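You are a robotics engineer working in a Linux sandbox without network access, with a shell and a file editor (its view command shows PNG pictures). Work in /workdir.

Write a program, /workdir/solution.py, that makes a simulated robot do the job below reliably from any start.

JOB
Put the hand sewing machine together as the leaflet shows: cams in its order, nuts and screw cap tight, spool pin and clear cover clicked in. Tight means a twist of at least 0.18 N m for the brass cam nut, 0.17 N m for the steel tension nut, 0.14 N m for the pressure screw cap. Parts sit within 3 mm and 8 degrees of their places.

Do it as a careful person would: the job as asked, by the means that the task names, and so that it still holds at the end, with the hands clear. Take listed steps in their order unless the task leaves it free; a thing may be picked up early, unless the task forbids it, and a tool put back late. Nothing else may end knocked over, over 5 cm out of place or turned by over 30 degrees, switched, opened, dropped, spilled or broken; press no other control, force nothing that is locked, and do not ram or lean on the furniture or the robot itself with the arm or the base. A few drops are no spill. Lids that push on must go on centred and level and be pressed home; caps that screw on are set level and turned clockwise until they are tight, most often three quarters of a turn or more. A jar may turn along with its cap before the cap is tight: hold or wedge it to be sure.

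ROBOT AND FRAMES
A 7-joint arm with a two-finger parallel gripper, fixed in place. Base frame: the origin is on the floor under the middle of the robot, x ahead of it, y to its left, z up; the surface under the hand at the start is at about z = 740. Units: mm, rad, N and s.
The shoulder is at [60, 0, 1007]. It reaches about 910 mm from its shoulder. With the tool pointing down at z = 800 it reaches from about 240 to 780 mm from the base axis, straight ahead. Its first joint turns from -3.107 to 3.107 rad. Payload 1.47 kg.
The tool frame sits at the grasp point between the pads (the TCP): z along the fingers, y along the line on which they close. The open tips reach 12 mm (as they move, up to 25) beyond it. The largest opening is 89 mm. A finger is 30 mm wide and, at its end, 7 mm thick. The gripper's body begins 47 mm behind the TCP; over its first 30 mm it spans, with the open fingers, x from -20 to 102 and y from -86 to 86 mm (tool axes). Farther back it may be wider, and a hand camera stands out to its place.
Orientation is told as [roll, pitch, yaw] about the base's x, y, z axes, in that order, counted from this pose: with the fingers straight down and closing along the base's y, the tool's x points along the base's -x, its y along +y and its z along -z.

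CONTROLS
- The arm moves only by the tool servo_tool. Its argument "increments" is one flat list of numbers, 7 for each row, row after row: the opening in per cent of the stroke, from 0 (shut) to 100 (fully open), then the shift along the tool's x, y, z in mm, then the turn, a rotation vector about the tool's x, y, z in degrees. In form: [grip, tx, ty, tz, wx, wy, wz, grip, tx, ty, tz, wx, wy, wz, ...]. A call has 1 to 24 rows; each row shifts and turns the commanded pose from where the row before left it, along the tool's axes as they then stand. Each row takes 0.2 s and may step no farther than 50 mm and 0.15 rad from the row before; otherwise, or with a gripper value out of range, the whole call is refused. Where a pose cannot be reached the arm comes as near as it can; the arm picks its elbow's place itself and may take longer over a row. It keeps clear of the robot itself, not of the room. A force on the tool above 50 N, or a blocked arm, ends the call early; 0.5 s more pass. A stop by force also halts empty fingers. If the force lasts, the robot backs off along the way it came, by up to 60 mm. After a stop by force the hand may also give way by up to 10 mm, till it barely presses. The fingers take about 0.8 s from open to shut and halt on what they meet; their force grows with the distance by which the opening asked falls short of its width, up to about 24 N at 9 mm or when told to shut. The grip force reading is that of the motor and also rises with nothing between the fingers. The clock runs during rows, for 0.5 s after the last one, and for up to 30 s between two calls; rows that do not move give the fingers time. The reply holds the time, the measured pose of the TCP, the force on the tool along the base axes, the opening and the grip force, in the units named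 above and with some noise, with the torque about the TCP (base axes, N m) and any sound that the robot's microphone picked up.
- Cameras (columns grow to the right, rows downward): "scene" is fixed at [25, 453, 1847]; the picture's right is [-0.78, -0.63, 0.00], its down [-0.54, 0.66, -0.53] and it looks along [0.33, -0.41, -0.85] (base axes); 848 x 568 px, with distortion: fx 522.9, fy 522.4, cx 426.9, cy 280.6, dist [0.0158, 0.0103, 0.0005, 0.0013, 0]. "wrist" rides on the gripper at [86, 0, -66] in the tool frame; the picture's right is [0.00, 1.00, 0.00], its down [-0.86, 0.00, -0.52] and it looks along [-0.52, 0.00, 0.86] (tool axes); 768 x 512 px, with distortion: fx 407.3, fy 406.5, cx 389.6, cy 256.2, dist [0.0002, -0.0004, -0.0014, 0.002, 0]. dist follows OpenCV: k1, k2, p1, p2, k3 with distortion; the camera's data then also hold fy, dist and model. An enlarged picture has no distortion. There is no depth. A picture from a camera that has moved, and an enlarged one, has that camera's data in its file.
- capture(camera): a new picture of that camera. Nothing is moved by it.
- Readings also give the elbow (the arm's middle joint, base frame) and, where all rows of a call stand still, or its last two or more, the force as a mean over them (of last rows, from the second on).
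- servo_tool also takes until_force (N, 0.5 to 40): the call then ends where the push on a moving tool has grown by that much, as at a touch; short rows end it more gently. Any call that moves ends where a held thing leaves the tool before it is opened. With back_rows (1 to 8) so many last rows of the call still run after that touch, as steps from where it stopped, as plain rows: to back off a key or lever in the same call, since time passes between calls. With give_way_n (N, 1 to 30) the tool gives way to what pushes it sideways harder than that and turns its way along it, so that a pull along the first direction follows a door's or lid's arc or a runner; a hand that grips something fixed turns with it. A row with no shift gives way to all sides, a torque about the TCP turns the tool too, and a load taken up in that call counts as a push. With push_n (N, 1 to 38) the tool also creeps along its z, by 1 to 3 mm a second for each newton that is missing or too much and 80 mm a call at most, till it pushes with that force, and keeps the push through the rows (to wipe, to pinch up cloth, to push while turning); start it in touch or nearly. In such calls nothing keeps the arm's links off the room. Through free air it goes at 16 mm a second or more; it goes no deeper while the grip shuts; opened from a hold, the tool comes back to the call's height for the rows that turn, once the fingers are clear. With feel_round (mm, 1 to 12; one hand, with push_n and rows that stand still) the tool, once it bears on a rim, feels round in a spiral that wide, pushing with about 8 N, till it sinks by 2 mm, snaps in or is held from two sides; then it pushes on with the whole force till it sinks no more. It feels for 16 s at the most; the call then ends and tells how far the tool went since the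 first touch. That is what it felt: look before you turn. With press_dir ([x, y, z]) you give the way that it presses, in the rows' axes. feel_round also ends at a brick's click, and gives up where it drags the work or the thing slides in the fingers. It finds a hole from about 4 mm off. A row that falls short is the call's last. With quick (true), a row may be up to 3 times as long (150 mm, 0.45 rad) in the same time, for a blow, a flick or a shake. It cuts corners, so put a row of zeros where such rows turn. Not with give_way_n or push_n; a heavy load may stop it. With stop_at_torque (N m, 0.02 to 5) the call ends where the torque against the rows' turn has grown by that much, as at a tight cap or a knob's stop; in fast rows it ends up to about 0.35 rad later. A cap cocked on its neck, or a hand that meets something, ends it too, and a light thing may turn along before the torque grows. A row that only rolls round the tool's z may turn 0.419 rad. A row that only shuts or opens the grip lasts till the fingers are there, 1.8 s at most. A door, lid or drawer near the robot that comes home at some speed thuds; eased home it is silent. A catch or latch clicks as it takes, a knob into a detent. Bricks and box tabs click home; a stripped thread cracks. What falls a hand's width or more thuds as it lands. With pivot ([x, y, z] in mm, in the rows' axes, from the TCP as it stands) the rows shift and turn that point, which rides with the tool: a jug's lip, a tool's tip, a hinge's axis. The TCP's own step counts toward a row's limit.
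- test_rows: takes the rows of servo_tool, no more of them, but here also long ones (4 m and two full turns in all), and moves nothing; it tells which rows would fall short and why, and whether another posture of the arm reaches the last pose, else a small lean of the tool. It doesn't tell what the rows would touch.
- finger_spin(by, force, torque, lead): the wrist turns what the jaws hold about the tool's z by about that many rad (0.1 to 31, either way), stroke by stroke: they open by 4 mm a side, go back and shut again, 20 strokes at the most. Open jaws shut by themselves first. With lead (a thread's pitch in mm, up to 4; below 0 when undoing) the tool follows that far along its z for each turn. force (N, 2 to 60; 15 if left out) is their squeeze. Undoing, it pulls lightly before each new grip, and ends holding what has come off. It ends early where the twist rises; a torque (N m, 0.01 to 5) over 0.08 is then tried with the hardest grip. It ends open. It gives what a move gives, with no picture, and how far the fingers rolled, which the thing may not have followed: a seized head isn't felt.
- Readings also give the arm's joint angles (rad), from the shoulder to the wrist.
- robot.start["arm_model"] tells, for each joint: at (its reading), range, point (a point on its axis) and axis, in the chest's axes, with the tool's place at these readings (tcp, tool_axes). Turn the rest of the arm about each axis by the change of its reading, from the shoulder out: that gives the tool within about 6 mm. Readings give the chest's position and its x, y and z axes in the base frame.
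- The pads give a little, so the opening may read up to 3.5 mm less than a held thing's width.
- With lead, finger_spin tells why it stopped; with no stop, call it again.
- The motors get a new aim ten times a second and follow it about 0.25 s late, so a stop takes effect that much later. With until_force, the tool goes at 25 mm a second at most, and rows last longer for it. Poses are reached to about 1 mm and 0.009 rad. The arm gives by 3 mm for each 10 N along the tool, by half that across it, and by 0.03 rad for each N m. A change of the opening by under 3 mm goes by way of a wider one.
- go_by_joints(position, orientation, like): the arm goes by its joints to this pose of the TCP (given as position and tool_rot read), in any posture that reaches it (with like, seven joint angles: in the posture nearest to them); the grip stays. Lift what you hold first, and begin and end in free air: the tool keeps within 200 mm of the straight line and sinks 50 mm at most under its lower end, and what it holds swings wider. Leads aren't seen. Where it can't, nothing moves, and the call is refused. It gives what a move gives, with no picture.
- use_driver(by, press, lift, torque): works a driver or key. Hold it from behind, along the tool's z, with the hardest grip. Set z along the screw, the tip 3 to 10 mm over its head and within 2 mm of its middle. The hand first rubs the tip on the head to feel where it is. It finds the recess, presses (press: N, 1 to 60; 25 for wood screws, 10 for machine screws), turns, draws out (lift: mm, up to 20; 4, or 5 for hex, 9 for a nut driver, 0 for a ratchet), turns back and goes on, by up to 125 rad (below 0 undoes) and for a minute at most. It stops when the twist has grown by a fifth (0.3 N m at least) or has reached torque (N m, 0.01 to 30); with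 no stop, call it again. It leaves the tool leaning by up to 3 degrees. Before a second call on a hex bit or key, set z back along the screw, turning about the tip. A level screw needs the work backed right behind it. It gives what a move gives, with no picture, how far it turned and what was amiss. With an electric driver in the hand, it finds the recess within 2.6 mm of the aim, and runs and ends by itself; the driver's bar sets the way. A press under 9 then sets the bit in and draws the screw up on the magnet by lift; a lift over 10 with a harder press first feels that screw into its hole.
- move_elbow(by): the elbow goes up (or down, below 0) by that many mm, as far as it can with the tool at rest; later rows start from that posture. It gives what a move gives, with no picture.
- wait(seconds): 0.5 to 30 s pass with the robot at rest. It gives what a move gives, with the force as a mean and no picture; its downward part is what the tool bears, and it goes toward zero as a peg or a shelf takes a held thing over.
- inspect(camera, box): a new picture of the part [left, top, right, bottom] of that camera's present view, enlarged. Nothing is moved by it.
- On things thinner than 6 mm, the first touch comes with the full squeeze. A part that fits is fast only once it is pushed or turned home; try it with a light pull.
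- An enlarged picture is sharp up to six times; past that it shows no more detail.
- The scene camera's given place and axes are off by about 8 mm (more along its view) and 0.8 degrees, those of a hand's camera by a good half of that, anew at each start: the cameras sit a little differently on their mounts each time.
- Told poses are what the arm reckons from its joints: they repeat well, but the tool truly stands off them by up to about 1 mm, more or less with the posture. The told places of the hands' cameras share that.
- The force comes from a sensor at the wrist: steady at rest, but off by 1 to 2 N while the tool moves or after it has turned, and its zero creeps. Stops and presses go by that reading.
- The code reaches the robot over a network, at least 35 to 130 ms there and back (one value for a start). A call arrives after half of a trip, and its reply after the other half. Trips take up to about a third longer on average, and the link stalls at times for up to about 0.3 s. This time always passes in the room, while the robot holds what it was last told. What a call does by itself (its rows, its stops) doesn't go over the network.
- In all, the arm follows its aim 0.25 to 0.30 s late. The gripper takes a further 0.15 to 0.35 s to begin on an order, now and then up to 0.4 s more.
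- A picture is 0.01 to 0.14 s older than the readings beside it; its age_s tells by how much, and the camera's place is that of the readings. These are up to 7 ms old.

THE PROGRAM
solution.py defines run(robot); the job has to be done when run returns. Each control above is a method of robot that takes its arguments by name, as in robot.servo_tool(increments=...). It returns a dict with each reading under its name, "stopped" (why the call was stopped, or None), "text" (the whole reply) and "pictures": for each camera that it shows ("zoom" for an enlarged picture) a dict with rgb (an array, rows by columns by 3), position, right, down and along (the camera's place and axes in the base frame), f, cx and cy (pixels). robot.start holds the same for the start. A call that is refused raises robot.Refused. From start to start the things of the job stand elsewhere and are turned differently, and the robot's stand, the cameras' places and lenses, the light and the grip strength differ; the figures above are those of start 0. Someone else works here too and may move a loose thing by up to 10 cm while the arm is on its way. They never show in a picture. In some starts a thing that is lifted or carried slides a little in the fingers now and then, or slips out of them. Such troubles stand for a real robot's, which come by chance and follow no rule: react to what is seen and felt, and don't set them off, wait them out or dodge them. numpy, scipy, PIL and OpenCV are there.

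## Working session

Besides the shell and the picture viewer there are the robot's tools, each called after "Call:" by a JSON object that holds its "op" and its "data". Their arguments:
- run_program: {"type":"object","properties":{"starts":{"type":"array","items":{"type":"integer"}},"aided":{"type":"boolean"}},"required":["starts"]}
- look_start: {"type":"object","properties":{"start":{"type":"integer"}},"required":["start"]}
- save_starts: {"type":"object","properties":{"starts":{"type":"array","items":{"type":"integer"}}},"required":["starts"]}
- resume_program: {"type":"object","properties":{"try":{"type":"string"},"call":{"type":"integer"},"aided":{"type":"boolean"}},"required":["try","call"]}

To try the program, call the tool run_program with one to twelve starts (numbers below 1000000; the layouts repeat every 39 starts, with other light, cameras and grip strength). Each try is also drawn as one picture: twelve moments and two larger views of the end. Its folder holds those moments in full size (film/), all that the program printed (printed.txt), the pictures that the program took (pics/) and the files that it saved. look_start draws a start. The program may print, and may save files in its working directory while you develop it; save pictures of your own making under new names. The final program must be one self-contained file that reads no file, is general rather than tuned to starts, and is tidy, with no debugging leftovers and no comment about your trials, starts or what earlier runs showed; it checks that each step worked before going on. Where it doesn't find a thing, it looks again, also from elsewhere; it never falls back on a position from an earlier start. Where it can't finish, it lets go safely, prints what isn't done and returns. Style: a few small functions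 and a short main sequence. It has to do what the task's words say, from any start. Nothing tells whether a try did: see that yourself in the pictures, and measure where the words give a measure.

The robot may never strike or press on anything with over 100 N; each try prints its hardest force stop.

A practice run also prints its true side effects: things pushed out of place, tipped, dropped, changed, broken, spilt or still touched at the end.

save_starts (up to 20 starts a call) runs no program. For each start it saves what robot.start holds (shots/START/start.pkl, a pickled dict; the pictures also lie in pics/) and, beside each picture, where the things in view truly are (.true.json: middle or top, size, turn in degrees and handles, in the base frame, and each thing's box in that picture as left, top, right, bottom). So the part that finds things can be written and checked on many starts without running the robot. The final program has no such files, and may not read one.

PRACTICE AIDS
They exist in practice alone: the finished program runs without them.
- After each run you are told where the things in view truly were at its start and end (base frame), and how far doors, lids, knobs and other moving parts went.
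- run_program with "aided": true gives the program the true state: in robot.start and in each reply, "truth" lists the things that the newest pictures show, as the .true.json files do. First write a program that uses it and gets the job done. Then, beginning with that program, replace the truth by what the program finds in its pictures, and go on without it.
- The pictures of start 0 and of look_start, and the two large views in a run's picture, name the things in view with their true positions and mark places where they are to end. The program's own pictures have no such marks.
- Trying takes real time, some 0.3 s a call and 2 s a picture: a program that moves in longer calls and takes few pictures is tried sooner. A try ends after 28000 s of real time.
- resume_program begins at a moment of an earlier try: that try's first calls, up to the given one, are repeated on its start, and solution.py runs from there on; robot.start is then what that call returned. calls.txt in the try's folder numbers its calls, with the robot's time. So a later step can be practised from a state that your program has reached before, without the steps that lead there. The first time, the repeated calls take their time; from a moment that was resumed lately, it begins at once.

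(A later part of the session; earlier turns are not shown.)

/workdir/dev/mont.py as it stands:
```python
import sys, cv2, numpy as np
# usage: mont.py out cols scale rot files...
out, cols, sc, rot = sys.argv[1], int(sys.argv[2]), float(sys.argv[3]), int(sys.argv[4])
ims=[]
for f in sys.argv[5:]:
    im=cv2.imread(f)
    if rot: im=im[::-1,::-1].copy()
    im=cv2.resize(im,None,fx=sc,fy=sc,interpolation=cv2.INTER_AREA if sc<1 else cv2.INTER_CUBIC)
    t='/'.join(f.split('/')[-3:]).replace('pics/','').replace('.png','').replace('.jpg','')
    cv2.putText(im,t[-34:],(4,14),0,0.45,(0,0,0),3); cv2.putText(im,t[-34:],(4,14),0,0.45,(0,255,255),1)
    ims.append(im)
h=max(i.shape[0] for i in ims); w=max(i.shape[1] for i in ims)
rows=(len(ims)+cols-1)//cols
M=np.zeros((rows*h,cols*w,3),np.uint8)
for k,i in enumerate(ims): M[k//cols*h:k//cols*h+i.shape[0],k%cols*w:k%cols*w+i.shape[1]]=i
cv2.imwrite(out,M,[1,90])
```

```bash
cd /workdir && python3 dev/mont.py /tmp/m.png 4 1 0 runs/018_start{0,5,7}/loc_*coverplate.jpg; ls runs/018_start{0,5,7}/loc_*coverplate.jpg; for s in 0 5 1; do echo == $s; grep -v '   \. ' runs/018_start$s/log.txt | cut -c1-200 | grep -v -e "lift " ; done
```

```text
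runs/018_start0/loc_0085_sight_coverplate.jpg
runs/018_start0/loc_0121_sight_coverplate.jpg
runs/018_start0/loc_0129_feel_hold_coverplate.jpg
runs/018_start0/loc_0136_check_seat_coverplate.jpg
runs/018_start5/loc_0085_sight_coverplate.jpg
runs/018_start5/loc_0093_feel_hold_coverplate.jpg
runs/018_start5/loc_0104_check_seat_coverplate.jpg
runs/018_start7/loc_0082_sight_coverplate.jpg
runs/018_start7/loc_0090_feel_hold_coverplate.jpg
runs/018_start7/loc_0100_check_seat_coverplate.jpg
== 0
  50.1 #42 STUDY [485.2 -66.3 739.8] -90.02 [ 89.7   3.8 -65.4] ['b', 'y', 'r', 'w', 'g']
  50.1 #42    [('blue cam', [-348.0, -30.0], [0.73, -1.0]), ('green cam', [-348.0, -94.0], [0.32, -1.0]), ('red cam', [-123.0, -211.0], [0.38, 0.34]), ('white cam', [-195.0, 183.0], [0.9, 0.34]), ('ye
  50.1 #42 === INSTALL bobbin case real 82
  50.1 #42 PLAN bobbin case [-285. -214.    0.] h -0.80 lean 0.2 foot [ 1.7  0.  32.9] last -3.14
  70.7 #46 LOC sight bobbin case d [ 1.   0.2 -0. ] rot [ 0.  0. -0.] sup 0.56 truth-fit [-0.1  0.6 -0.3] tilt 0
  86.0 #56 LOC feel_hold bobbin case d [-0.9  0.  -0.3] rot [ 0.   0.1 -0. ] sup 0.62 truth-fit [1.4 0.1 0.1] tilt 0
  92.0 #62 LOC check_seat bobbin case d [ 0.1 -0.3 -2.5] rot [ 0.  0. -0.] sup 0.59 truth-fit [-0.9  0.1  1.2] tilt 0
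  92.0 #62 === INSTALL bobbin real 135
  92.0 #62 PLAN bobbin [-411. -197.    0.] h 0.93 lean 0.2 foot [ 1.1  0.  30.6] last -3.14
  98.8 #66 LOC sight bobbin d [1.8 0.1 0. ] rot [ 0. -0.  0.] sup 1.00 truth-fit [-1.  -0.4  0.7] tilt 0
 112.3 #75 LOC feel_hold bobbin d [-0.2 -0.   0.3] rot [0.  0.2 0. ] sup 0.82 truth-fit [ 0.5  0.3 -0.1] tilt 0
 118.9 #81 LOC check_seat bobbin d [-0.3 -0.1 -1.4] rot [ 0. -0.  0.] sup 1.00 truth-fit [-0.5 -0.1  1.1] tilt 0
 118.9 #81 === INSTALL cover plate real 174
 118.9 #81 PLAN cover plate [-264.   34.    9.] h -0.41 lean 0.2 foot [ 2.5  0.  37.4] last -3.14
 126.5 #85 LOC sight cover plate d [-0.8  4.3  0. ] rot [-0.   0.  -0.1] sup 0.38 truth-fit [ 0.6 -4.5  0.2] tilt 0
 126.5 #85 FAILED the cover plate is not where it was seen
 166.2 #117 STUDY [485.  -66.6 740. ] -90.01 [ 89.7   3.7 -65.3] ['b', 'y', 'r', 'w', 'g']
 166.2 #117    [('blue cam', [-348.0, -30.0], [0.71, -1.0]), ('green cam', [-348.0, -94.0], [0.31, -1.0]), ('red cam', [-122.0, -209.0], [0.35, 0.35]), ('white cam', [-195.0, 183.0], [0.9, 0.31]), ('y
 166.2 #117 === INSTALL cover plate real 242
 166.2 #117 PLAN cover plate [-264.   35.    9.] h -0.41 lean 0.2 foot [ 2.5  0.  37.4] last -3.14
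 188.1 #121 LOC sight cover plate d [-0.5  2.8  0. ] rot [-0.   0.   0.1] sup 0.43 truth-fit [-0.1 -3.9 -0. ] tilt 0
 201.4 #129 LOC feel_hold cover plate d [-2.3 -0.1  0.6] rot [-0.  -1.8  0.2] sup 0.56 truth-fit [-2.1  0.2 -1.3] tilt 0
 220.2 #136 LOC check_seat cover plate d [-0.5 -0.2 -0.6] rot [ 0.  -0.   0.1] sup 0.59 truth-fit [ 0.3  0.1 -0.2] tilt 0
 220.2 #136 === INSTALL blue cam real 292
 220.2 #136 PLAN blue cam [-348.  -30.    9.] h 0.08 lean 0.0 foot [ 0.   0.  25.3] last 0.70
 226.8 #140 LOC sight blue cam d [-0.4 -0.5 -0. ] rot [0.  0.  0.1] sup 0.91 truth-fit [-0.2  0.5 -0. ] tilt 0
 240.6 #148 LOC feel_hold blue cam d [-0.7 -0.1 -0.3] rot [-0.  -0.3  0. ] sup 0.91 truth-fit [1.5 0.  0.1] tilt 1
 250.6 #156 LOC check_seat blue cam d [0.3 0.  0.3] rot [-0.   0.   0.2] sup 0.73 truth-fit [-0.5  0.   0.7] tilt 0
 250.6 #156 === INSTALL yellow cam real 324
 250.6 #156 PLAN yellow cam [-452.  -84.    0.] h 0.11 lean 0.0 foot [ 0.   0.  25.3] last 1.05
 257.1 #160 LOC sight yellow cam d [ 0.2  0.8 -0. ] rot [ 0.  -0.   0.4] sup 0.87 truth-fit [-0.3 -0.3 -0. ] tilt 0
 271.5 #168 LOC feel_hold yellow cam d [ 0.2 -0.   0.1] rot [0.  0.5 1. ] sup 0.82 truth-fit [-0.2 -0.5 -0. ] tilt 0
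 279.7 #174 LOC check_seat yellow cam d [0.3 0.5 0.7] rot [-0.   0.  -0.1] sup 0.70 truth-fit [-0.5 -0.4  0.3] tilt 0
 279.7 #174 === INSTALL red cam real 359
 279.7 #174 PLAN red cam [-122. -209.    0.] h 0.27 lean 0.2 foot [ 0.6  0.  26.9] last 1.40
 286.0 #178 LOC sight red cam d [-2.3 -0.2 -0. ] rot [ 0.   0.  -0.2] sup 0.86 truth-fit [-0.2 -0.3 -0. ] tilt 0
 300.8 #187 LOC feel_hold red cam d [-0.9 -0.1 -0.5] rot [-0.  -0.2 -0.4] sup 0.97 truth-fit [0.4 0.  0.5] tilt 0
 310.3 #194 LOC check_seat red cam d [-0.1 -0.2 -0.3] rot [ 0. -0.  0.] sup 0.84 truth-fit [-0.1  0.2  1.3] tilt 0
 310.3 #194 === INSTALL white cam real 393
 310.3 #194 PLAN white cam [-195.  183.    0.] h 0.23 lean 0.0 foot [ 0.   0.  25.3] last 0.87
 317.4 #198 LOC sight white cam d [-0.   0.2 -0. ] rot [ 0.  -0.   1.5] sup 0.89 truth-fit [-0.3  0.4 -0. ] tilt 0
 332.6 #208 LOC feel_hold white cam d [-0.5 -0.  -0.5] rot [ 0.   0.2 -0.1] sup 0.82 truth-fit [ 1.1 -0.5 -0.4] tilt 0
 340.1 #214 LOC check_seat white cam d [0.4 0.5 1.2] rot [-0.   0.  -0.1] sup 0.71 truth-fit [-0.6 -0.5 -0.2] tilt 0
 340.1 #214 === INSTALL green cam real 423
 340.1 #214 PLAN green cam [-348.  -94.    9.] h 0.17 lean 0.0 foot [ 0.   0.  25.3] last 0.87
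 347.9 #218 LOC sight green cam d [-0.4 -0.  -0. ] rot [0. 0. 0.] sup 0.97 truth-fit [-0.2 -0.  -0. ] tilt 0
 360.1 #226 LOC feel_hold green cam d [-0.1 -0.1  0.2] rot [-0.   0.3 -0.3] sup 0.86 truth-fit [0.  0.1 0.4] tilt 0
 367.3 #232 LOC check_seat green cam d [ 0.1 -0.1 -0.1] rot [ 0.  -0.  -0.1] sup 0.90 truth-fit [-0.3  0.1  1.1] tilt 0
 367.3 #232 === INSTALL brass cam nut real 448
 367.3 #232 PLAN brass cam nut [194. 139.   0.] None
 367.3 #232 PLAN brass cam nut [194. 139.   0.] h 0.43 lean 0.1 foot [ 0.6  0.  31. ] last 2.09
 373.7 #236 LOC sight brass cam nut d [-0.3  0.4  0. ] rot [-0.  0.  0.] sup 0.56 truth-fit [-0.3 -0.4  0.5] tilt 0
 387.0 #244 LOC feel_hold brass cam nut d [-0.8 -0.1 -0. ] rot [ 0.  -1.2  0. ] sup 0.92 truth-fit [-0.5  0.1  0.1] tilt 0
 394.0 #250 PLAN brass cam nut [-289.1   -0.4    9. ] h 0.04 lean 0.0 foot [ 0.  0. 28.] last 1.22
 399.5 #254 LOC sight brass cam nut d [ 0.4  0.5 -0. ] rot [ 0. -0. -0.] sup 0.67 truth-fit [-0.7  0.   0.5] tilt 0
 410.8 #262 LOC feel_hold brass cam nut d [ 0.2 -0.1 -0. ] rot [-0.  -1.3  0. ] sup 0.90 truth-fit [ 0.3  0.1 -0.9] tilt 0
 529.4 #329 LOC check_seat brass cam nut d [-0.1 -0.2  0.7] rot [ 0. -0. -0.] sup 0.74 truth-fit [-0.   0.2 -0.2] tilt 0
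 529.4 #329 === INSTALL clear cover real 689
 529.4 #329 PLAN clear cover [416. -30.   9.] h 0.01 lean 0.0 foot [ 0.  0. 60.] last 1.22
 534.9 #333 LOC sight clear cover d [-1.   0.2  0. ] rot [-0. -0.  0.] sup 0.37 truth-fit [ 0.4 -0.1 -0.5] tilt 0
 534.9 #333 FAILED the clear cover is not where it was seen
 573.4 #365 STUDY [485.3 -66.5 740.5] -89.99 [ 90.    3.8 -65.8] ['b', 'y', 'r', 'w', 'g']
 573.4 #365    [('clear cover', [307.0, 102.0], [0.2, 0.27]), ('tension disc', [509.0, 50.0], [0.76, 0.82]), ('tension disc', [332.0, -158.0], [0.8, 0.82]), ('spring cup', [-294.0, -84.0], [0.73, 0.33
 573.4 #365 === INSTALL clear cover real 738
 573.4 #365 PLAN clear cover [307. 102.   9.] h -0.08 lean 0.0 foot [ 0.  0. 60.] last 1.22
 590.7 #369 LOC sight clear cover d [ 2.3  5.4 -0. ] rot [-0.  0.  0.] sup 0.11 truth-fit [ 106.2 -137.7   -1. ] tilt 0
 590.7 #369 FAILED the clear cover is not where it was seen
 632.3 #401 STUDY [485.2 -66.6 740.6] -90.00 [ 90.    3.7 -65.8] ['b', 'y', 'r', 'w', 'g']
 632.3 #401    [('clear cover', [415.0, -30.0], [0.23, 0.28]), ('tension disc', [332.0, -158.0], [0.81, 0.82]), ('tension disc', [509.0, 50.0], [0.77, 0.82]), ('spring cup', [-294.0, -84.0], [0.71, 0.
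 632.3 #401 === INSTALL clear cover real 798
 632.3 #401 PLAN clear cover [415. -30.   9.] h 0.01 lean 0.0 foot [ 0.  0. 60.] last 1.22
 649.2 #405 LOC sight clear cover d [ 0.7 -0.   0. ] rot [0. 0. 0.] sup 0.36 truth-fit [-0.3 -0.2 -1.1] tilt 0
 649.2 #405 FAILED the clear cover is not where it was seen
 689.9 #437 STUDY [485.2 -66.3 740.5] -89.92 [ 90.    3.7 -65.8] ['b', 'y', 'r', 'w', 'g']
 689.9 #437    [('clear cover', [413.0, 104.0], [0.29, 0.25]), ('tension disc', [510.0, 49.0], [0.71, 0.84]), ('tension disc', [332.0, -158.0], [0.81, 0.84]), ('spring cup', [-294.0, -84.0], [0.71, 0.
 689.9 #437 === INSTALL clear cover real 858
 689.9 #437 PLAN clear cover [413. 104.   9.] h 0.04 lean -0.1 foot [-3.8  0.  59.8] last 1.22
 708.2 #441 LOC sight clear cover d [-2.3  3.1 -0. ] rot [-0.  0.  0.] sup 0.13 truth-fit [   5.  -137.8   -1. ] tilt 0
 708.2 #441 FAILED the clear cover is not where it was seen
 746.8 #473 STUDY [485.2 -66.5 740.3] -89.98 [ 90.    3.7 -65.8] ['b', 'y', 'r', 'w', 'g']
 746.8 #473    [('clear cover', [429.0, 108.0], [0.3, 0.23]), ('tension disc', [510.0, 50.0], [0.75, 0.82]), ('tension disc', [333.0, -158.0], [0.8, 0.82]), ('spring cup', [-294.0, -84.0], [0.74, 0.34
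 746.8 #473 END real 907 ['clear cover', 'tension disc', 'tension disc', 'spring cup', 'screw cap', 'steel tension nut', 'spool pin', 'spool felt', 'thread spool', 'crank handle']
== 5
  45.1 #42 STUDY [483.8  81.7 739.4] -90.10 [ 82.5   0.1 -59.4] ['b', 'y', 'r', 'w', 'g']
  45.1 #42    [('blue cam', [-259.0, -103.0], [0.71, -1.0]), ('green cam', [-178.0, -204.0], [0.23, -1.0]), ('red cam', [-414.0, -175.0], [0.46, 0.28]), ('white cam', [-130.0, 141.0], [0.9, 0.25]), ('
  45.1 #42 === INSTALL bobbin case real 72
  45.1 #42 PLAN bobbin case [-310. -221.    0.] h -0.92 lean 0.2 foot [ 1.7  0.  32.9] last -3.14
  65.1 #46 LOC sight bobbin case d [-1.9  0.   0. ] rot [-0. -0.  0.] sup 0.57 truth-fit [-1.   0.6  0.1] tilt 0
  78.1 #54 LOC feel_hold bobbin case d [-0.3  0.  -1.8] rot [-0.  -1.5 -0. ] sup 0.64 truth-fit [ 1.1  0.2 -0.2] tilt 2
  83.8 #60 LOC check_seat bobbin case d [-0.2 -0.1 -1.4] rot [ 0. -0.  0.] sup 0.43 truth-fit [-1.7  1.   0.4] tilt 0
  83.8 #60 === INSTALL bobbin real 117
  83.8 #60 PLAN bobbin [-239. -209.    0.] h -0.63 lean 0.2 foot [ 1.1  0.  30.6] last -3.14
  90.9 #64 LOC sight bobbin d [-0.4  0.   0. ] rot [-0. -0.  0.] sup 1.00 truth-fit [-1.5  0.7  1.1] tilt 0
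 104.4 #73 LOC feel_hold bobbin d [-0.7  0.   0.5] rot [-0.   0.3 -0. ] sup 0.86 truth-fit [ 1.5 -0.2 -0.3] tilt 0
 112.0 #81 LOC check_seat bobbin d [0.  0.4 0.8] rot [-0. -0. -0.] sup 1.00 truth-fit [-0.9  0.5 -0.7] tilt 0
 112.0 #81 === INSTALL cover plate real 160
 112.0 #81 PLAN cover plate [-278.   41.    9.] h -0.49 lean 0.2 foot [ 2.5  0.  37.4] last -3.14
 119.5 #85 LOC sight cover plate d [-1.2  5.9  0. ] rot [-0.   0.   1.9] sup 0.69 truth-fit [-1.  -4.8  0.6] tilt 0
 132.4 #93 LOC feel_hold cover plate d [ 0.5 -0.  -0.3] rot [-0.  -1.7 -0. ] sup 0.55 truth-fit [-5.   0.4 -0.3] tilt 0
 168.8 #104 LOC check_seat cover plate d [ 0.5 -0.8  7. ] rot [ 0.  0. -0.] sup 0.41 truth-fit [ 5.6  1.7 -4.1] tilt 9
 168.8 #104 === INSTALL blue cam real 243
 168.8 #104 PLAN blue cam [-259. -103.    9.] h -0.73 lean 0.0 foot [ 0.   0.  25.3] last 0.70
 175.8 #108 LOC sight blue cam d [-0.1  1.  -0. ] rot [ 0.  -0.  -1.4] sup 0.88 truth-fit [-0.5  1.1  0.6] tilt 0
 188.4 #116 LOC feel_hold blue cam d [-1.  -0.  -0.4] rot [-0.  -0.4  0. ] sup 0.94 truth-fit [0.3 1.  1. ] tilt 0
 217.6 #124 LOC check_seat blue cam d [-0.6  0.7  1.5] rot [-0.  -0.   0.2] sup 0.71 truth-fit [-1.3  0.7  0.1] tilt 0
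 217.6 #124 === INSTALL yellow cam real 307
 217.6 #124 PLAN yellow cam [-349.  -98.    9.] h 0.73 lean 0.0 foot [ 0.   0.  25.3] last 1.57
 223.9 #128 LOC sight yellow cam d [-1.6  1.1 -0. ] rot [-0.   0.   0.9] sup 0.95 truth-fit [-1.4 -0.3  0.6] tilt 0
 238.0 #136 LOC feel_hold yellow cam d [-0.1 -0.  -0.3] rot [-0.   0.6  0. ] sup 0.78 truth-fit [ 1.   0.8 -0.7] tilt 0
 246.3 #142 LOC check_seat yellow cam d [-0.4  0.3  1.2] rot [-0.  -0.   0.1] sup 0.82 truth-fit [-1.5  1.2  0.4] tilt 0
 246.3 #142 === INSTALL red cam real 339
 246.3 #142 PLAN red cam [-414. -175.    0.] h 0.29 lean 0.0 foot [ 0.   0.  25.3] last 1.22
 253.2 #146 LOC sight red cam d [-1.3  0.7 -0. ] rot [ 0.   0.  -0.3] sup 0.93 truth-fit [-1.5  0.2  0.6] tilt 0
 266.4 #154 LOC feel_hold red cam d [-0.7 -0.1 -0.7] rot [-0.   0.1  0.1] sup 0.92 truth-fit [1.  1.3 1.6] tilt 0
 273.6 #160 LOC check_seat red cam d [-0.3  0.1  0.9] rot [ 0.  -0.  -0.2] sup 0.77 truth-fit [-1.6  1.3  0.7] tilt 0
 273.6 #160 === INSTALL white cam real 373
 273.6 #160 PLAN white cam [-130.  141.    0.] h -0.27 lean 0.0 foot [ 0.   0.  25.3] last 1.92
 280.9 #164 LOC sight white cam d [1.  1.1 0. ] rot [-0.   0.   0.9] sup 0.93 truth-fit [0.2 1.8 0.6] tilt 0
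 293.8 #174 LOC feel_hold white cam d [ 0.6 -0.  -2. ] rot [-0.   0.2 -1.7] sup 0.85 truth-fit [-0.1  0.5 -1.1] tilt 0
 301.1 #180 LOC check_seat white cam d [-0.3  0.2  1.2] rot [-0. -0. -0.] sup 0.72 truth-fit [-1.6  1.2  0.4] tilt 0
 301.1 #180 === INSTALL green cam real 403
 301.1 #180 PLAN green cam [-178. -204.    0.] h 0.18 lean 0.0 foot [ 0.   0.  25.3] last 1.40
 306.9 #184 LOC sight green cam d [ 0.2  0.2 -0. ] rot [ 0.  -0.  -1.2] sup 0.92 truth-fit [-0.1  1.9  0.6] tilt 0
 320.5 #193 FAILED the green cam is not in the fingers
 369.8 #232 STUDY [484.   81.6 740.1] -90.08 [ 82.7   0.1 -59.8] ['b', 'y', 'r', 'w', 'g']
 369.8 #232    [('green cam', None, None), ('brass cam nut', [16.0, -183.0], [0.89, -0.05]), ('clear cover', [416.0, -30.0], [0.44, 0.3]), ('tension disc', [333.0, -94.0], [0.76, 0.76]), ('tension dis
 369.8 #232 === INSTALL green cam real 474
 369.8 #232 FAILED the green cam was not found
 418.3 #264 STUDY [484.1  81.7 740. ] -90.09 [ 82.7   0.1 -59.8] ['b', 'y', 'r', 'w', 'g']
 418.3 #264    [('green cam', None, None), ('brass cam nut', [16.0, -183.0], [0.89, -0.09]), ('clear cover', [416.0, -32.0], [0.46, 0.28]), ('tension disc', [333.0, -94.0], [0.78, 0.75]), ('tension di
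 418.3 #264 === INSTALL green cam real 521
 418.3 #264 FAILED the green cam was not found
 466.1 #296 STUDY [483.6  81.7 740.2] -90.07 [ 82.7   0.1 -59.7] ['b', 'y', 'r', 'w', 'g']
 466.1 #296    [('green cam', None, None), ('brass cam nut', [17.0, -183.0], [0.9, -0.04]), ('clear cover', [416.0, -30.0], [0.42, 0.31]), ('tension disc', [333.0, -159.0], [0.77, 0.79]), ('tension di
 466.1 #296 === INSTALL green cam real 573
 466.1 #296 FAILED the green cam was not found
 514.2 #328 STUDY [483.7  81.4 740.4] -90.08 [ 82.7   0.2 -59.7] ['b', 'y', 'r', 'w', 'g']
 514.2 #328    [('green cam', None, None), ('brass cam nut', [16.0, -183.0], [0.9, -0.07]), ('clear cover', [416.0, -32.0], [0.42, 0.3]), ('tension disc', [332.0, -95.0], [0.78, 0.74]), ('tension disc
 514.2 #328 END real 619 ['green cam', 'brass cam nut', 'clear cover', 'tension disc', 'tension disc', 'spring cup', 'screw cap', 'steel tension nut', 'spool pin', 'spool felt', 'thread spool', 'crank
== 1
  47.9 #42 STUDY [425.4 401.8 740.1] -45.04 [ 85.    1.9 -70.2] ['b', 'y', 'r', 'w', 'g']
  47.9 #42    [('blue cam', [-441.0, -99.0], [0.68, -1.0]), ('green cam', [-261.0, -30.0], [0.23, -1.0]), ('red cam', [-320.0, -131.0], [0.52, 0.29]), ('white cam', [-439.0, -6.0], [0.92, 0.31]), ('ye
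  47.9 #42 === INSTALL bobbin case real 81
  47.9 #42 PLAN bobbin case [-161. -198.    0.] h 0.03 lean 0.2 foot [ 1.7  0.  32.9] last -3.14
  68.0 #46 LOC sight bobbin case d [-0.1  0.5 -0. ] rot [-0.  0. -0.] sup 0.54 truth-fit [-0.4  0.6 -0.6] tilt 0
  80.5 #54 LOC feel_hold bobbin case d [-0.8  0.  -0.4] rot [ 0.   0.2 -0. ] sup 0.62 truth-fit [ 1.3 -0.1 -0.1] tilt 0
  86.3 #60 LOC check_seat bobbin case d [ 0.1  0.2 -2.1] rot [-0.  0. -0.] sup 0.61 truth-fit [-1.  -0.6  0.5] tilt 0
  86.3 #60 === INSTALL bobbin real 125
  86.3 #60 PLAN bobbin [-112.  206.    0.] h -2.63 lean 0.3 foot [ 5.6  0.  30.4] last 2.44
  96.1 #64 LOC sight bobbin d [-0.6  0.7  0. ] rot [0. 0. 0.] sup 0.92 truth-fit [ 0.3 -0.4  0.4] tilt 0
 104.5 #69 REFUSED go_by_joints it found no way there; nothing moved
 108.8 #72 FAILED the arm did not get there
 160.5 #111 STUDY [425.6 401.9 739.8] -45.04 [ 84.9   1.8 -70.3] ['b', 'y', 'r', 'w', 'g']
 160.5 #111    [('blue cam', [-441.0, -98.0], [0.65, -1.0]), ('green cam', [-261.0, -30.0], [0.23, -1.0]), ('red cam', [-320.0, -131.0], [0.53, 0.28]), ('white cam', [-439.0, -5.0], [0.9, 0.34]), ('ye
 160.5 #111 === INSTALL bobbin real 239
 160.5 #111 PLAN bobbin [-150. -170.    0.] h 0.08 lean 0.2 foot [ 1.1  0.  30.6] last -3.14
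 183.2 #115 LOC sight bobbin d [ 0.4 -0.2  0. ] rot [-0. -0.  0.] sup 0.99 truth-fit [-0.7  0.1  0.7] tilt 0
 196.6 #122 FAILED the bobbin is not in the fingers
 234.9 #154 STUDY [425.4 401.8 740. ] -45.07 [ 84.9   1.8 -70.2] ['b', 'y', 'r', 'w', 'g']
 234.9 #154    [('blue cam', [-441.0, -98.0], [0.67, -1.0]), ('green cam', [-262.0, -30.0], [0.18, -1.0]), ('red cam', [-320.0, -131.0], [0.55, 0.32]), ('white cam', [-440.0, -5.0], [0.9, 0.32]), ('ye
 234.9 #154 === INSTALL bobbin real 327
 234.9 #154 PLAN bobbin [414.  96.   9.] h 2.29 lean 0.3 foot [ 5.6  0.  30.4] last 2.44
 257.9 #158 LOC sight bobbin d [-7.3  4.9 -0. ] rot [-0.  0. -0.] sup 0.22 truth-fit [-483.7 -489.3   -4.5] tilt 90
 257.9 #158 FAILED the bobbin is not where it was seen
 298.4 #190 STUDY [425.6 401.8 740.1] -45.04 [ 84.9   1.8 -70.3] ['b', 'y', 'r', 'w', 'g']
 298.4 #190    [('blue cam', [-441.0, -98.0], [0.67, -1.0]), ('green cam', [-261.0, -30.0], [0.27, -1.0]), ('red cam', [-320.0, -131.0], [0.54, 0.3]), ('white cam', [-439.0, -5.0], [0.91, 0.3]), ('yel
 298.4 #190 === INSTALL bobbin real 421
 298.4 #190 PLAN bobbin [382.  38.   9.] h -2.42 lean 0.2 foot [-6.7  0.  31.5] last 2.62
 329.3 #194 LOC sight bobbin d [-0.8  0.4  0. ] rot [0. 0. 0.] sup 0.47 truth-fit [-457.9 -427.6   -4.6] tilt 90
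 333.9 #197 FAILED the bobbin is not in the fingers
 387.5 #236 STUDY [425.4 401.9 740.3] -45.04 [ 85.    1.8 -70.3] ['b', 'y', 'r', 'w', 'g']
 387.5 #236    [('blue cam', [-441.0, -98.0], [0.66, -1.0]), ('green cam', [-262.0, -30.0], [0.22, -1.0]), ('red cam', [-320.0, -131.0], [0.57, 0.28]), ('white cam', [-439.0, -5.0], [0.91, 0.33]), ('y
 387.5 #236 END real 509 ['blue cam', 'green cam', 'red cam', 'white cam', 'yellow cam', 'bobbin', 'cover plate', 'brass cam nut', 'clear cover', 'tension disc', 'tension disc', 'spring cup', 'screw c
```

View /tmp/m.png

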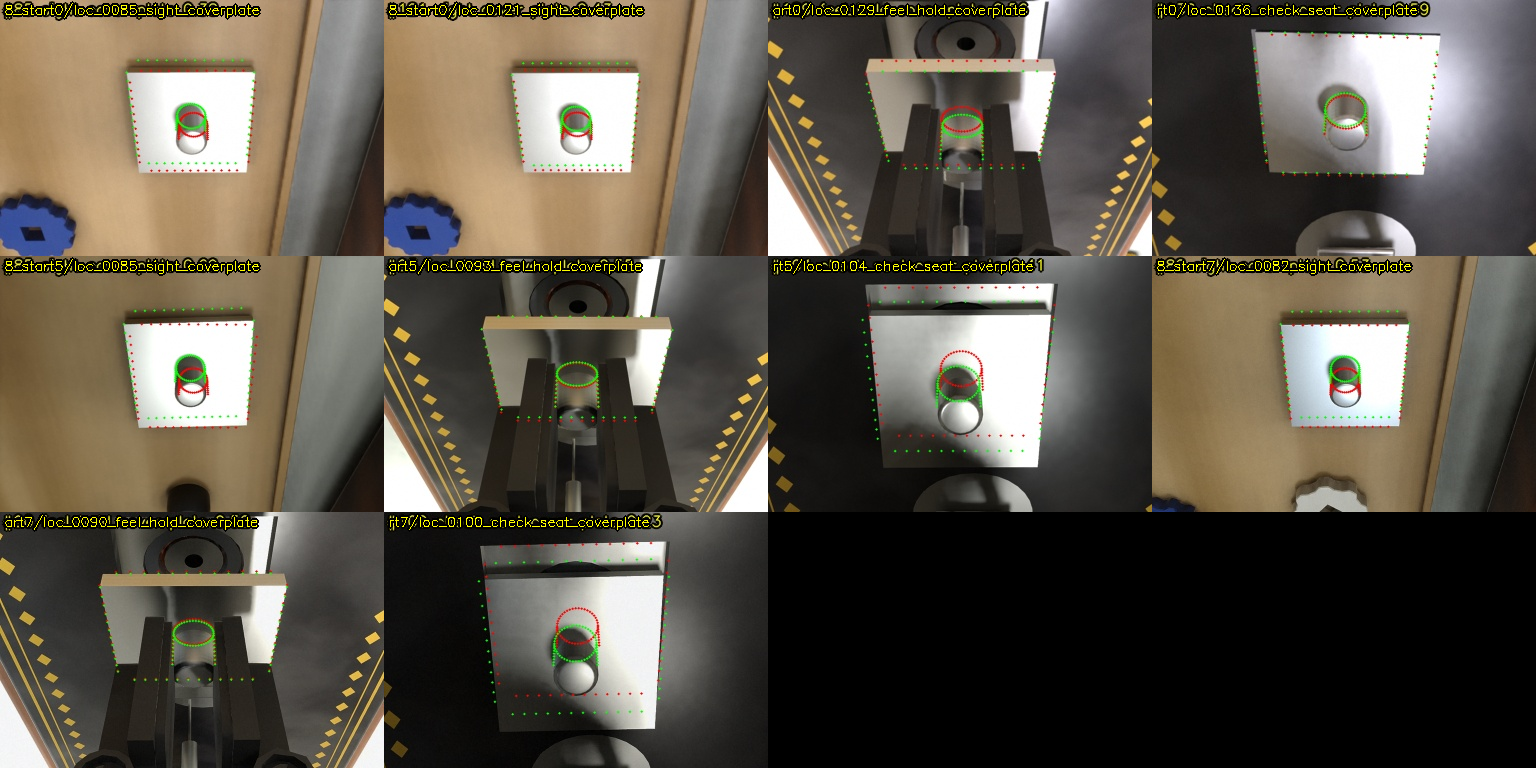

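```bash
cd /workdir && python3 dev/mont.py /tmp/m.png 6 0.85 0 $(ls runs/018_start7/loc_*.jpg | grep -v -e coverplate -e yellow -e red -e white -e green) ; python3 dev/mont.py /tmp/m2.png 4 1 0 runs/018_start0/loc_*clearcover.jpg runs/018_start5/loc_018*.jpg runs/018_start1/loc_*bobbin.jpg; grep -n -A14 '#184 LOC' runs/018_start5/log.txt | cut -c1-330; grep -A30 '#64 LOC' runs/018_start1/log.txt | cut -c1-330 | head -24;  grep -A12 '#115 LOC' runs/018_start1/log.txt | cut -c1-330
```

```text
206: 306.9 #184 LOC sight green cam d [ 0.2  0.2 -0. ] rot [ 0.  -0.  -1.2] sup 0.92 truth-fit [-0.1  1.9  0.6] tilt 0
207- 308.6 #185    . servo 4  [280.5 260.8 785.2] F [ 0.  -0.2  0.1] Tz 0.01 w 48.7 0.0 j [ 0.1  0.  -0.2] | 
208- 309.4 #186    . servo 1  [281.  259.8 785.4] F [ 0.2 -0.3  0. ] Tz 0.01 w 48.7 0.0 j [ 0.1  0.  -0.2] | 
209- 310.2 #187    . servo 1  [280.4 260.6 785.5] F [ 0.4 -0.1  0.1] Tz 0.01 w 48.7 0.0 j [ 0.1  0.  -0.2] | 
210- 312.0 #188    . servo 6 {'until_force': 5} [280.3 260.3 764.3] F [-0.1  0.1 -0.1] Tz 0.0 w 48.7 0.1 j [ 0.1  0.  -0.2] | 
211- 313.7 #189    . servo 1  [280.1 260.1 764.3] F [-0.1 -0.1  0. ] Tz -0.01 w 40.8 22.2 j [ 0.1  0.  -0.2] | 
212- 315.1 #190    . servo 3  [280.  260.3 789.6] F [ 0.   0.1 -0.4] Tz 0.0 w 40.8 22.2 j [ 0.1  0.  -0.2] | 
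213- 317.5 #191    . servo 9  [ 280.   260.1 1119.7] F [-0.2 -0.1 -0.2] Tz -0.02 w 40.8 22.0 j [ 0.   0.  -0.2] | 
214- 319.4 #192    . go_by 0  [ 483.8  -40.2 1119.9] F [ 0.1  0.  -0.5] Tz -0.01 w 40.8 22.4 j [-0.   0.   0.1] | 
215- 320.5 #193    . servo 2  [ 483.5  -38.3 1058.9] F [-0.2 -0.2 -0.1] Tz 0.0 w 30.0 0.1 j [-0.  -0.   0.1] | 
216- 320.5 #193 FAILED the green cam is not in the fingers
217- 321.3 #194    . servo 4  [ 483.5  -38.4 1058.6] F [ 0.1 -0.1  0.1] Tz 0.01 w 0.0 17.6 j [-0.  -0.   0.1] | stopped in row 1: the held thing left the tool
218- 322.3 #195    . servo 2  [ 483.6  -38.4 1119.1] F [ 0.   0.1 -0.3] Tz 0.0 w 0.0 17.7 j [-0.  -0.   0.1] | 
219- 324.1 #196    . go_by 0  [ 363.2  363.2 1120.4] F [ 0.   0.  -0.1] Tz 0.0 w 0.0 18.1 j [ 0.2 -0.   0. ] | 
220- 326.5 #197    . servo 8  [364.5 362.1 838.8] F [-0.1 -0.2  0. ] Tz 0.0 w 0.0 17.8 j [ 0.2 -0.1  0. ] | 
  96.1 #64 LOC sight bobbin d [-0.6  0.7  0. ] rot [0. 0. 0.] sup 0.92 truth-fit [ 0.3 -0.4  0.4] tilt 0
  97.7 #65    . servo 4  [491.7 624.2 790.9] F [ 1.  -0.2  0.7] Tz 0.04 w 27.6 0.0 j [0.  0.2 2.5] | 
  99.5 #66    . servo 6 {'until_force': 5} [491.2 624.3 770.6] F [0.2 0.1 0. ] Tz 0.01 w 27.6 0.1 j [0.  0.2 2.5] | 
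 100.7 #67    . servo 1  [491.2 624.3 770.6] F [0. 0. 0.] Tz 0.0 w 19.6 27.5 j [0.  0.2 2.5] | 
 101.9 #68    . servo 3  [492.  623.9 794.9] F [ 0.3 -0.1 -0.4] Tz 0.01 w 19.6 27.7 j [0.  0.2 2.5] | 
 104.5 #69    . servo 9  [ 440.7  549.5 1120.1] F [ 0.4  0.2 -0.3] Tz 0.02 w 19.6 27.6 j [-0.   0.2  2.6] | 
 104.5 #69 REFUSED go_by_joints it found no way there; nothing moved
 107.2 #70    . servo 24  [ 393.9  515.8 1118.9] F [ 0.3  0.6 -0.3] Tz 0.03 w 19.6 27.4 j [0.2 0.2 1.5] | out of reach, approached as far as the arm can: row 9 (row 9: the arm is stretched; short by 2.0 mm and 0.07 rad)
 108.0 #71    . servo 1  [ 393.   516.6 1119. ] F [0.4 1.  0.3] Tz 0.04 w 19.6 28.4 j [0.2 0.2 1.5] | out of reach, approached as far as the arm can: row 1 (row 1: the arm is stretched; short by 6.0 mm and 0.122 rad)
 108.8 #72    . servo 23  [ 389.7  514.1 1116.4] F [0.8 0.9 0.1] Tz 0.05 w 19.6 27.3 j [0.2 0.2 1.5] | out of reach, approached as far as the arm can: row 1 (row 1: the arm is stretched; short by 1.0 mm and 0.07 rad)
 108.8 #72 FAILED the arm did not get there
 109.6 #73    . servo 4  [ 390.   513.2 1118.3] F [ 0.8  0.9 -0.1] Tz 0.05 w 19.6 28.4 j [0.2 0.2 1.5] | out of reach, approached as far as the arm can: row 1 (row 1: the arm is stretched; short by 8.0 mm and 0.0 rad)
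 110.7 #74    . servo 1  [ 372.7  488.4 1119.3] F [ 0.3  0.6 -0.2] Tz 0.02 w 19.6 27.6 j [0.4 0.1 1.5] | 
 113.1 #75    . go_by 0  [ 198.6  388.3 1119.6] F [-0.2  0.9  0.1] Tz 0.02 w 19.6 27.5 j [ 0.1 -0.   0. ] | 
 115.4 #76    . servo 8  [198.6 387.4 829.6] F [0.3 1.2 0.2] Tz 0.0 w 19.6 28.0 j [ 0. -0.  0.] | 
 119.6 #77    . servo 23 {'until_force': 3} [199.6 389.3 768.7] F [ 0.1 -0.4  0.4] Tz 0.0 w 19.6 28.0 j [ 0. -0.  0.] | stopped in row 18: touch
 120.8 #78    . servo 1  [199.6 389.3 768.6] F [-0.1  0.1 -0.1] Tz 0.01 w 26.0 0.0 j [ 0. -0.  0.] | 
 121.8 #79    . servo 2  [199.2 388.5 792.6] F [-0.3 -0.1 -0.3] Tz 0.0 w 26.0 0.0 j [ 0.1 -0.   0. ] | 
 124.3 #80    . servo 9  [ 199.4  389.1 1120. ] F [-0.4  0.  -0.1] Tz 0.0 w 26.0 0.1 j [ 0.1 -0.   0. ] | 
 126.1 #81    . servo 1  [ 199.7  389.  1119.8] F [-0.1  0.2 -0.3] Tz 0.02 w 88.8 0.1 j [ 0.1 -0.   0. ] | 
 128.3 #82    . go_by 0  [ 405.4  381.5 1120.8] F [ 0.8 -0.8 -1. ] Tz 0.09 w 88.8 0.0 j [ 0.  -0.   0.1] | 
 129.4 #83    . wait 0 {'seconds': 0.5} [ 405.3  381.6 1120.5] F [ 1.  -0.8 -0.7] Tz 0.11 w 88.8 0.0 j [ 0.  -0.1  0.1] | 
 131.8 #85    . go_by 0  [ 446.   362.1 1123.8] F [ 0.7 -0.2 -0.9] Tz -0.02 w 88.8 0.0 j [-0.1 -0.6  1.5] | 
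 132.9 #86    . wait 0 {'seconds': 0.5} [ 446.1  361.8 1124.1] F [ 0.7 -0.4 -1. ] Tz 0.0 w 88.8 0.1 j [-0.1 -0.6  1.5] | 
 183.2 #115 LOC sight bobbin d [ 0.4 -0.2  0. ] rot [-0. -0.  0.] sup 0.99 truth-fit [-0.7  0.1  0.7] tilt 0
 185.6 #116    . servo 4  [201.  392.1 790.1] F [-0.3  0.2 -0.3] Tz 0.01 w 27.6 0.1 j [ 0.  -0.  -0.1] | 
 187.4 #117    . servo 6 {'until_force': 5} [201.  392.7 769.3] F [ 0.2 -0.3  0.3] Tz -0.01 w 27.6 0.0 j [ 0. -0. -0.] | 
 188.6 #118    . servo 1  [201.  392.8 769.3] F [ 0.2 -0.1  0.4] Tz -0.01 w 19.6 28.1 j [ 0. -0. -0.] | 
 189.8 #119    . servo 3  [201.2 392.3 794.9] F [0.2 0.  0.1] Tz -0.01 w 19.6 27.5 j [ 0.  -0.  -0.1] | 
 192.3 #120    . servo 9  [ 201.4  392.5 1120.2] F [ 0.  -0.1  0.1] Tz 0.0 w 19.6 28.4 j [ 0.1 -0.  -0.1] | 
 194.4 #121    . go_by 0  [ 319.   493.1 1121.9] F [-0.3 -0.8 -0.5] Tz 0.02 w 0.0 22.9 j [-0.1 -0.1 -1.2] | heard: thud / stopped: the held thing left the tool
 196.6 #122    . servo 7  [316.4 491.7 842.1] F [-0.8 -0.8 -0.4] Tz 0.03 w 0.0 22.7 j [-0.1 -0.1 -1.1] | 
 196.6 #122 FAILED the bobbin is not in the fingers
 198.6 #123    . servo 7  [ 318.6  492.9 1119.4] F [-0.6  0.  -1. ] Tz 0.02 w 0.0 22.6 j [-0.1 -0.1 -1.2] | 
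 200.4 #124    . servo 1  [ 318.3  492.7 1121. ] F [-0.6 -0.7 -0.3] Tz 0.02 w 88.8 0.2 j [-0.1 -0.1 -1.2] | 
 202.7 #125    . go_by 0  [ 405.   382.1 1120.5] F [ 0.9 -1.1 -0.2] Tz 0.12 w 88.8 0.1 j [ 0.  -0.1  0.1] | 
 203.7 #126    . wait 0 {'seconds': 0.5} [ 405.2  382.4 1120.4] F [ 0.9 -0.8 -0.5] Tz 0.1 w 88.8 0.0 j [ 0.  -0.1  0.1] | 
```

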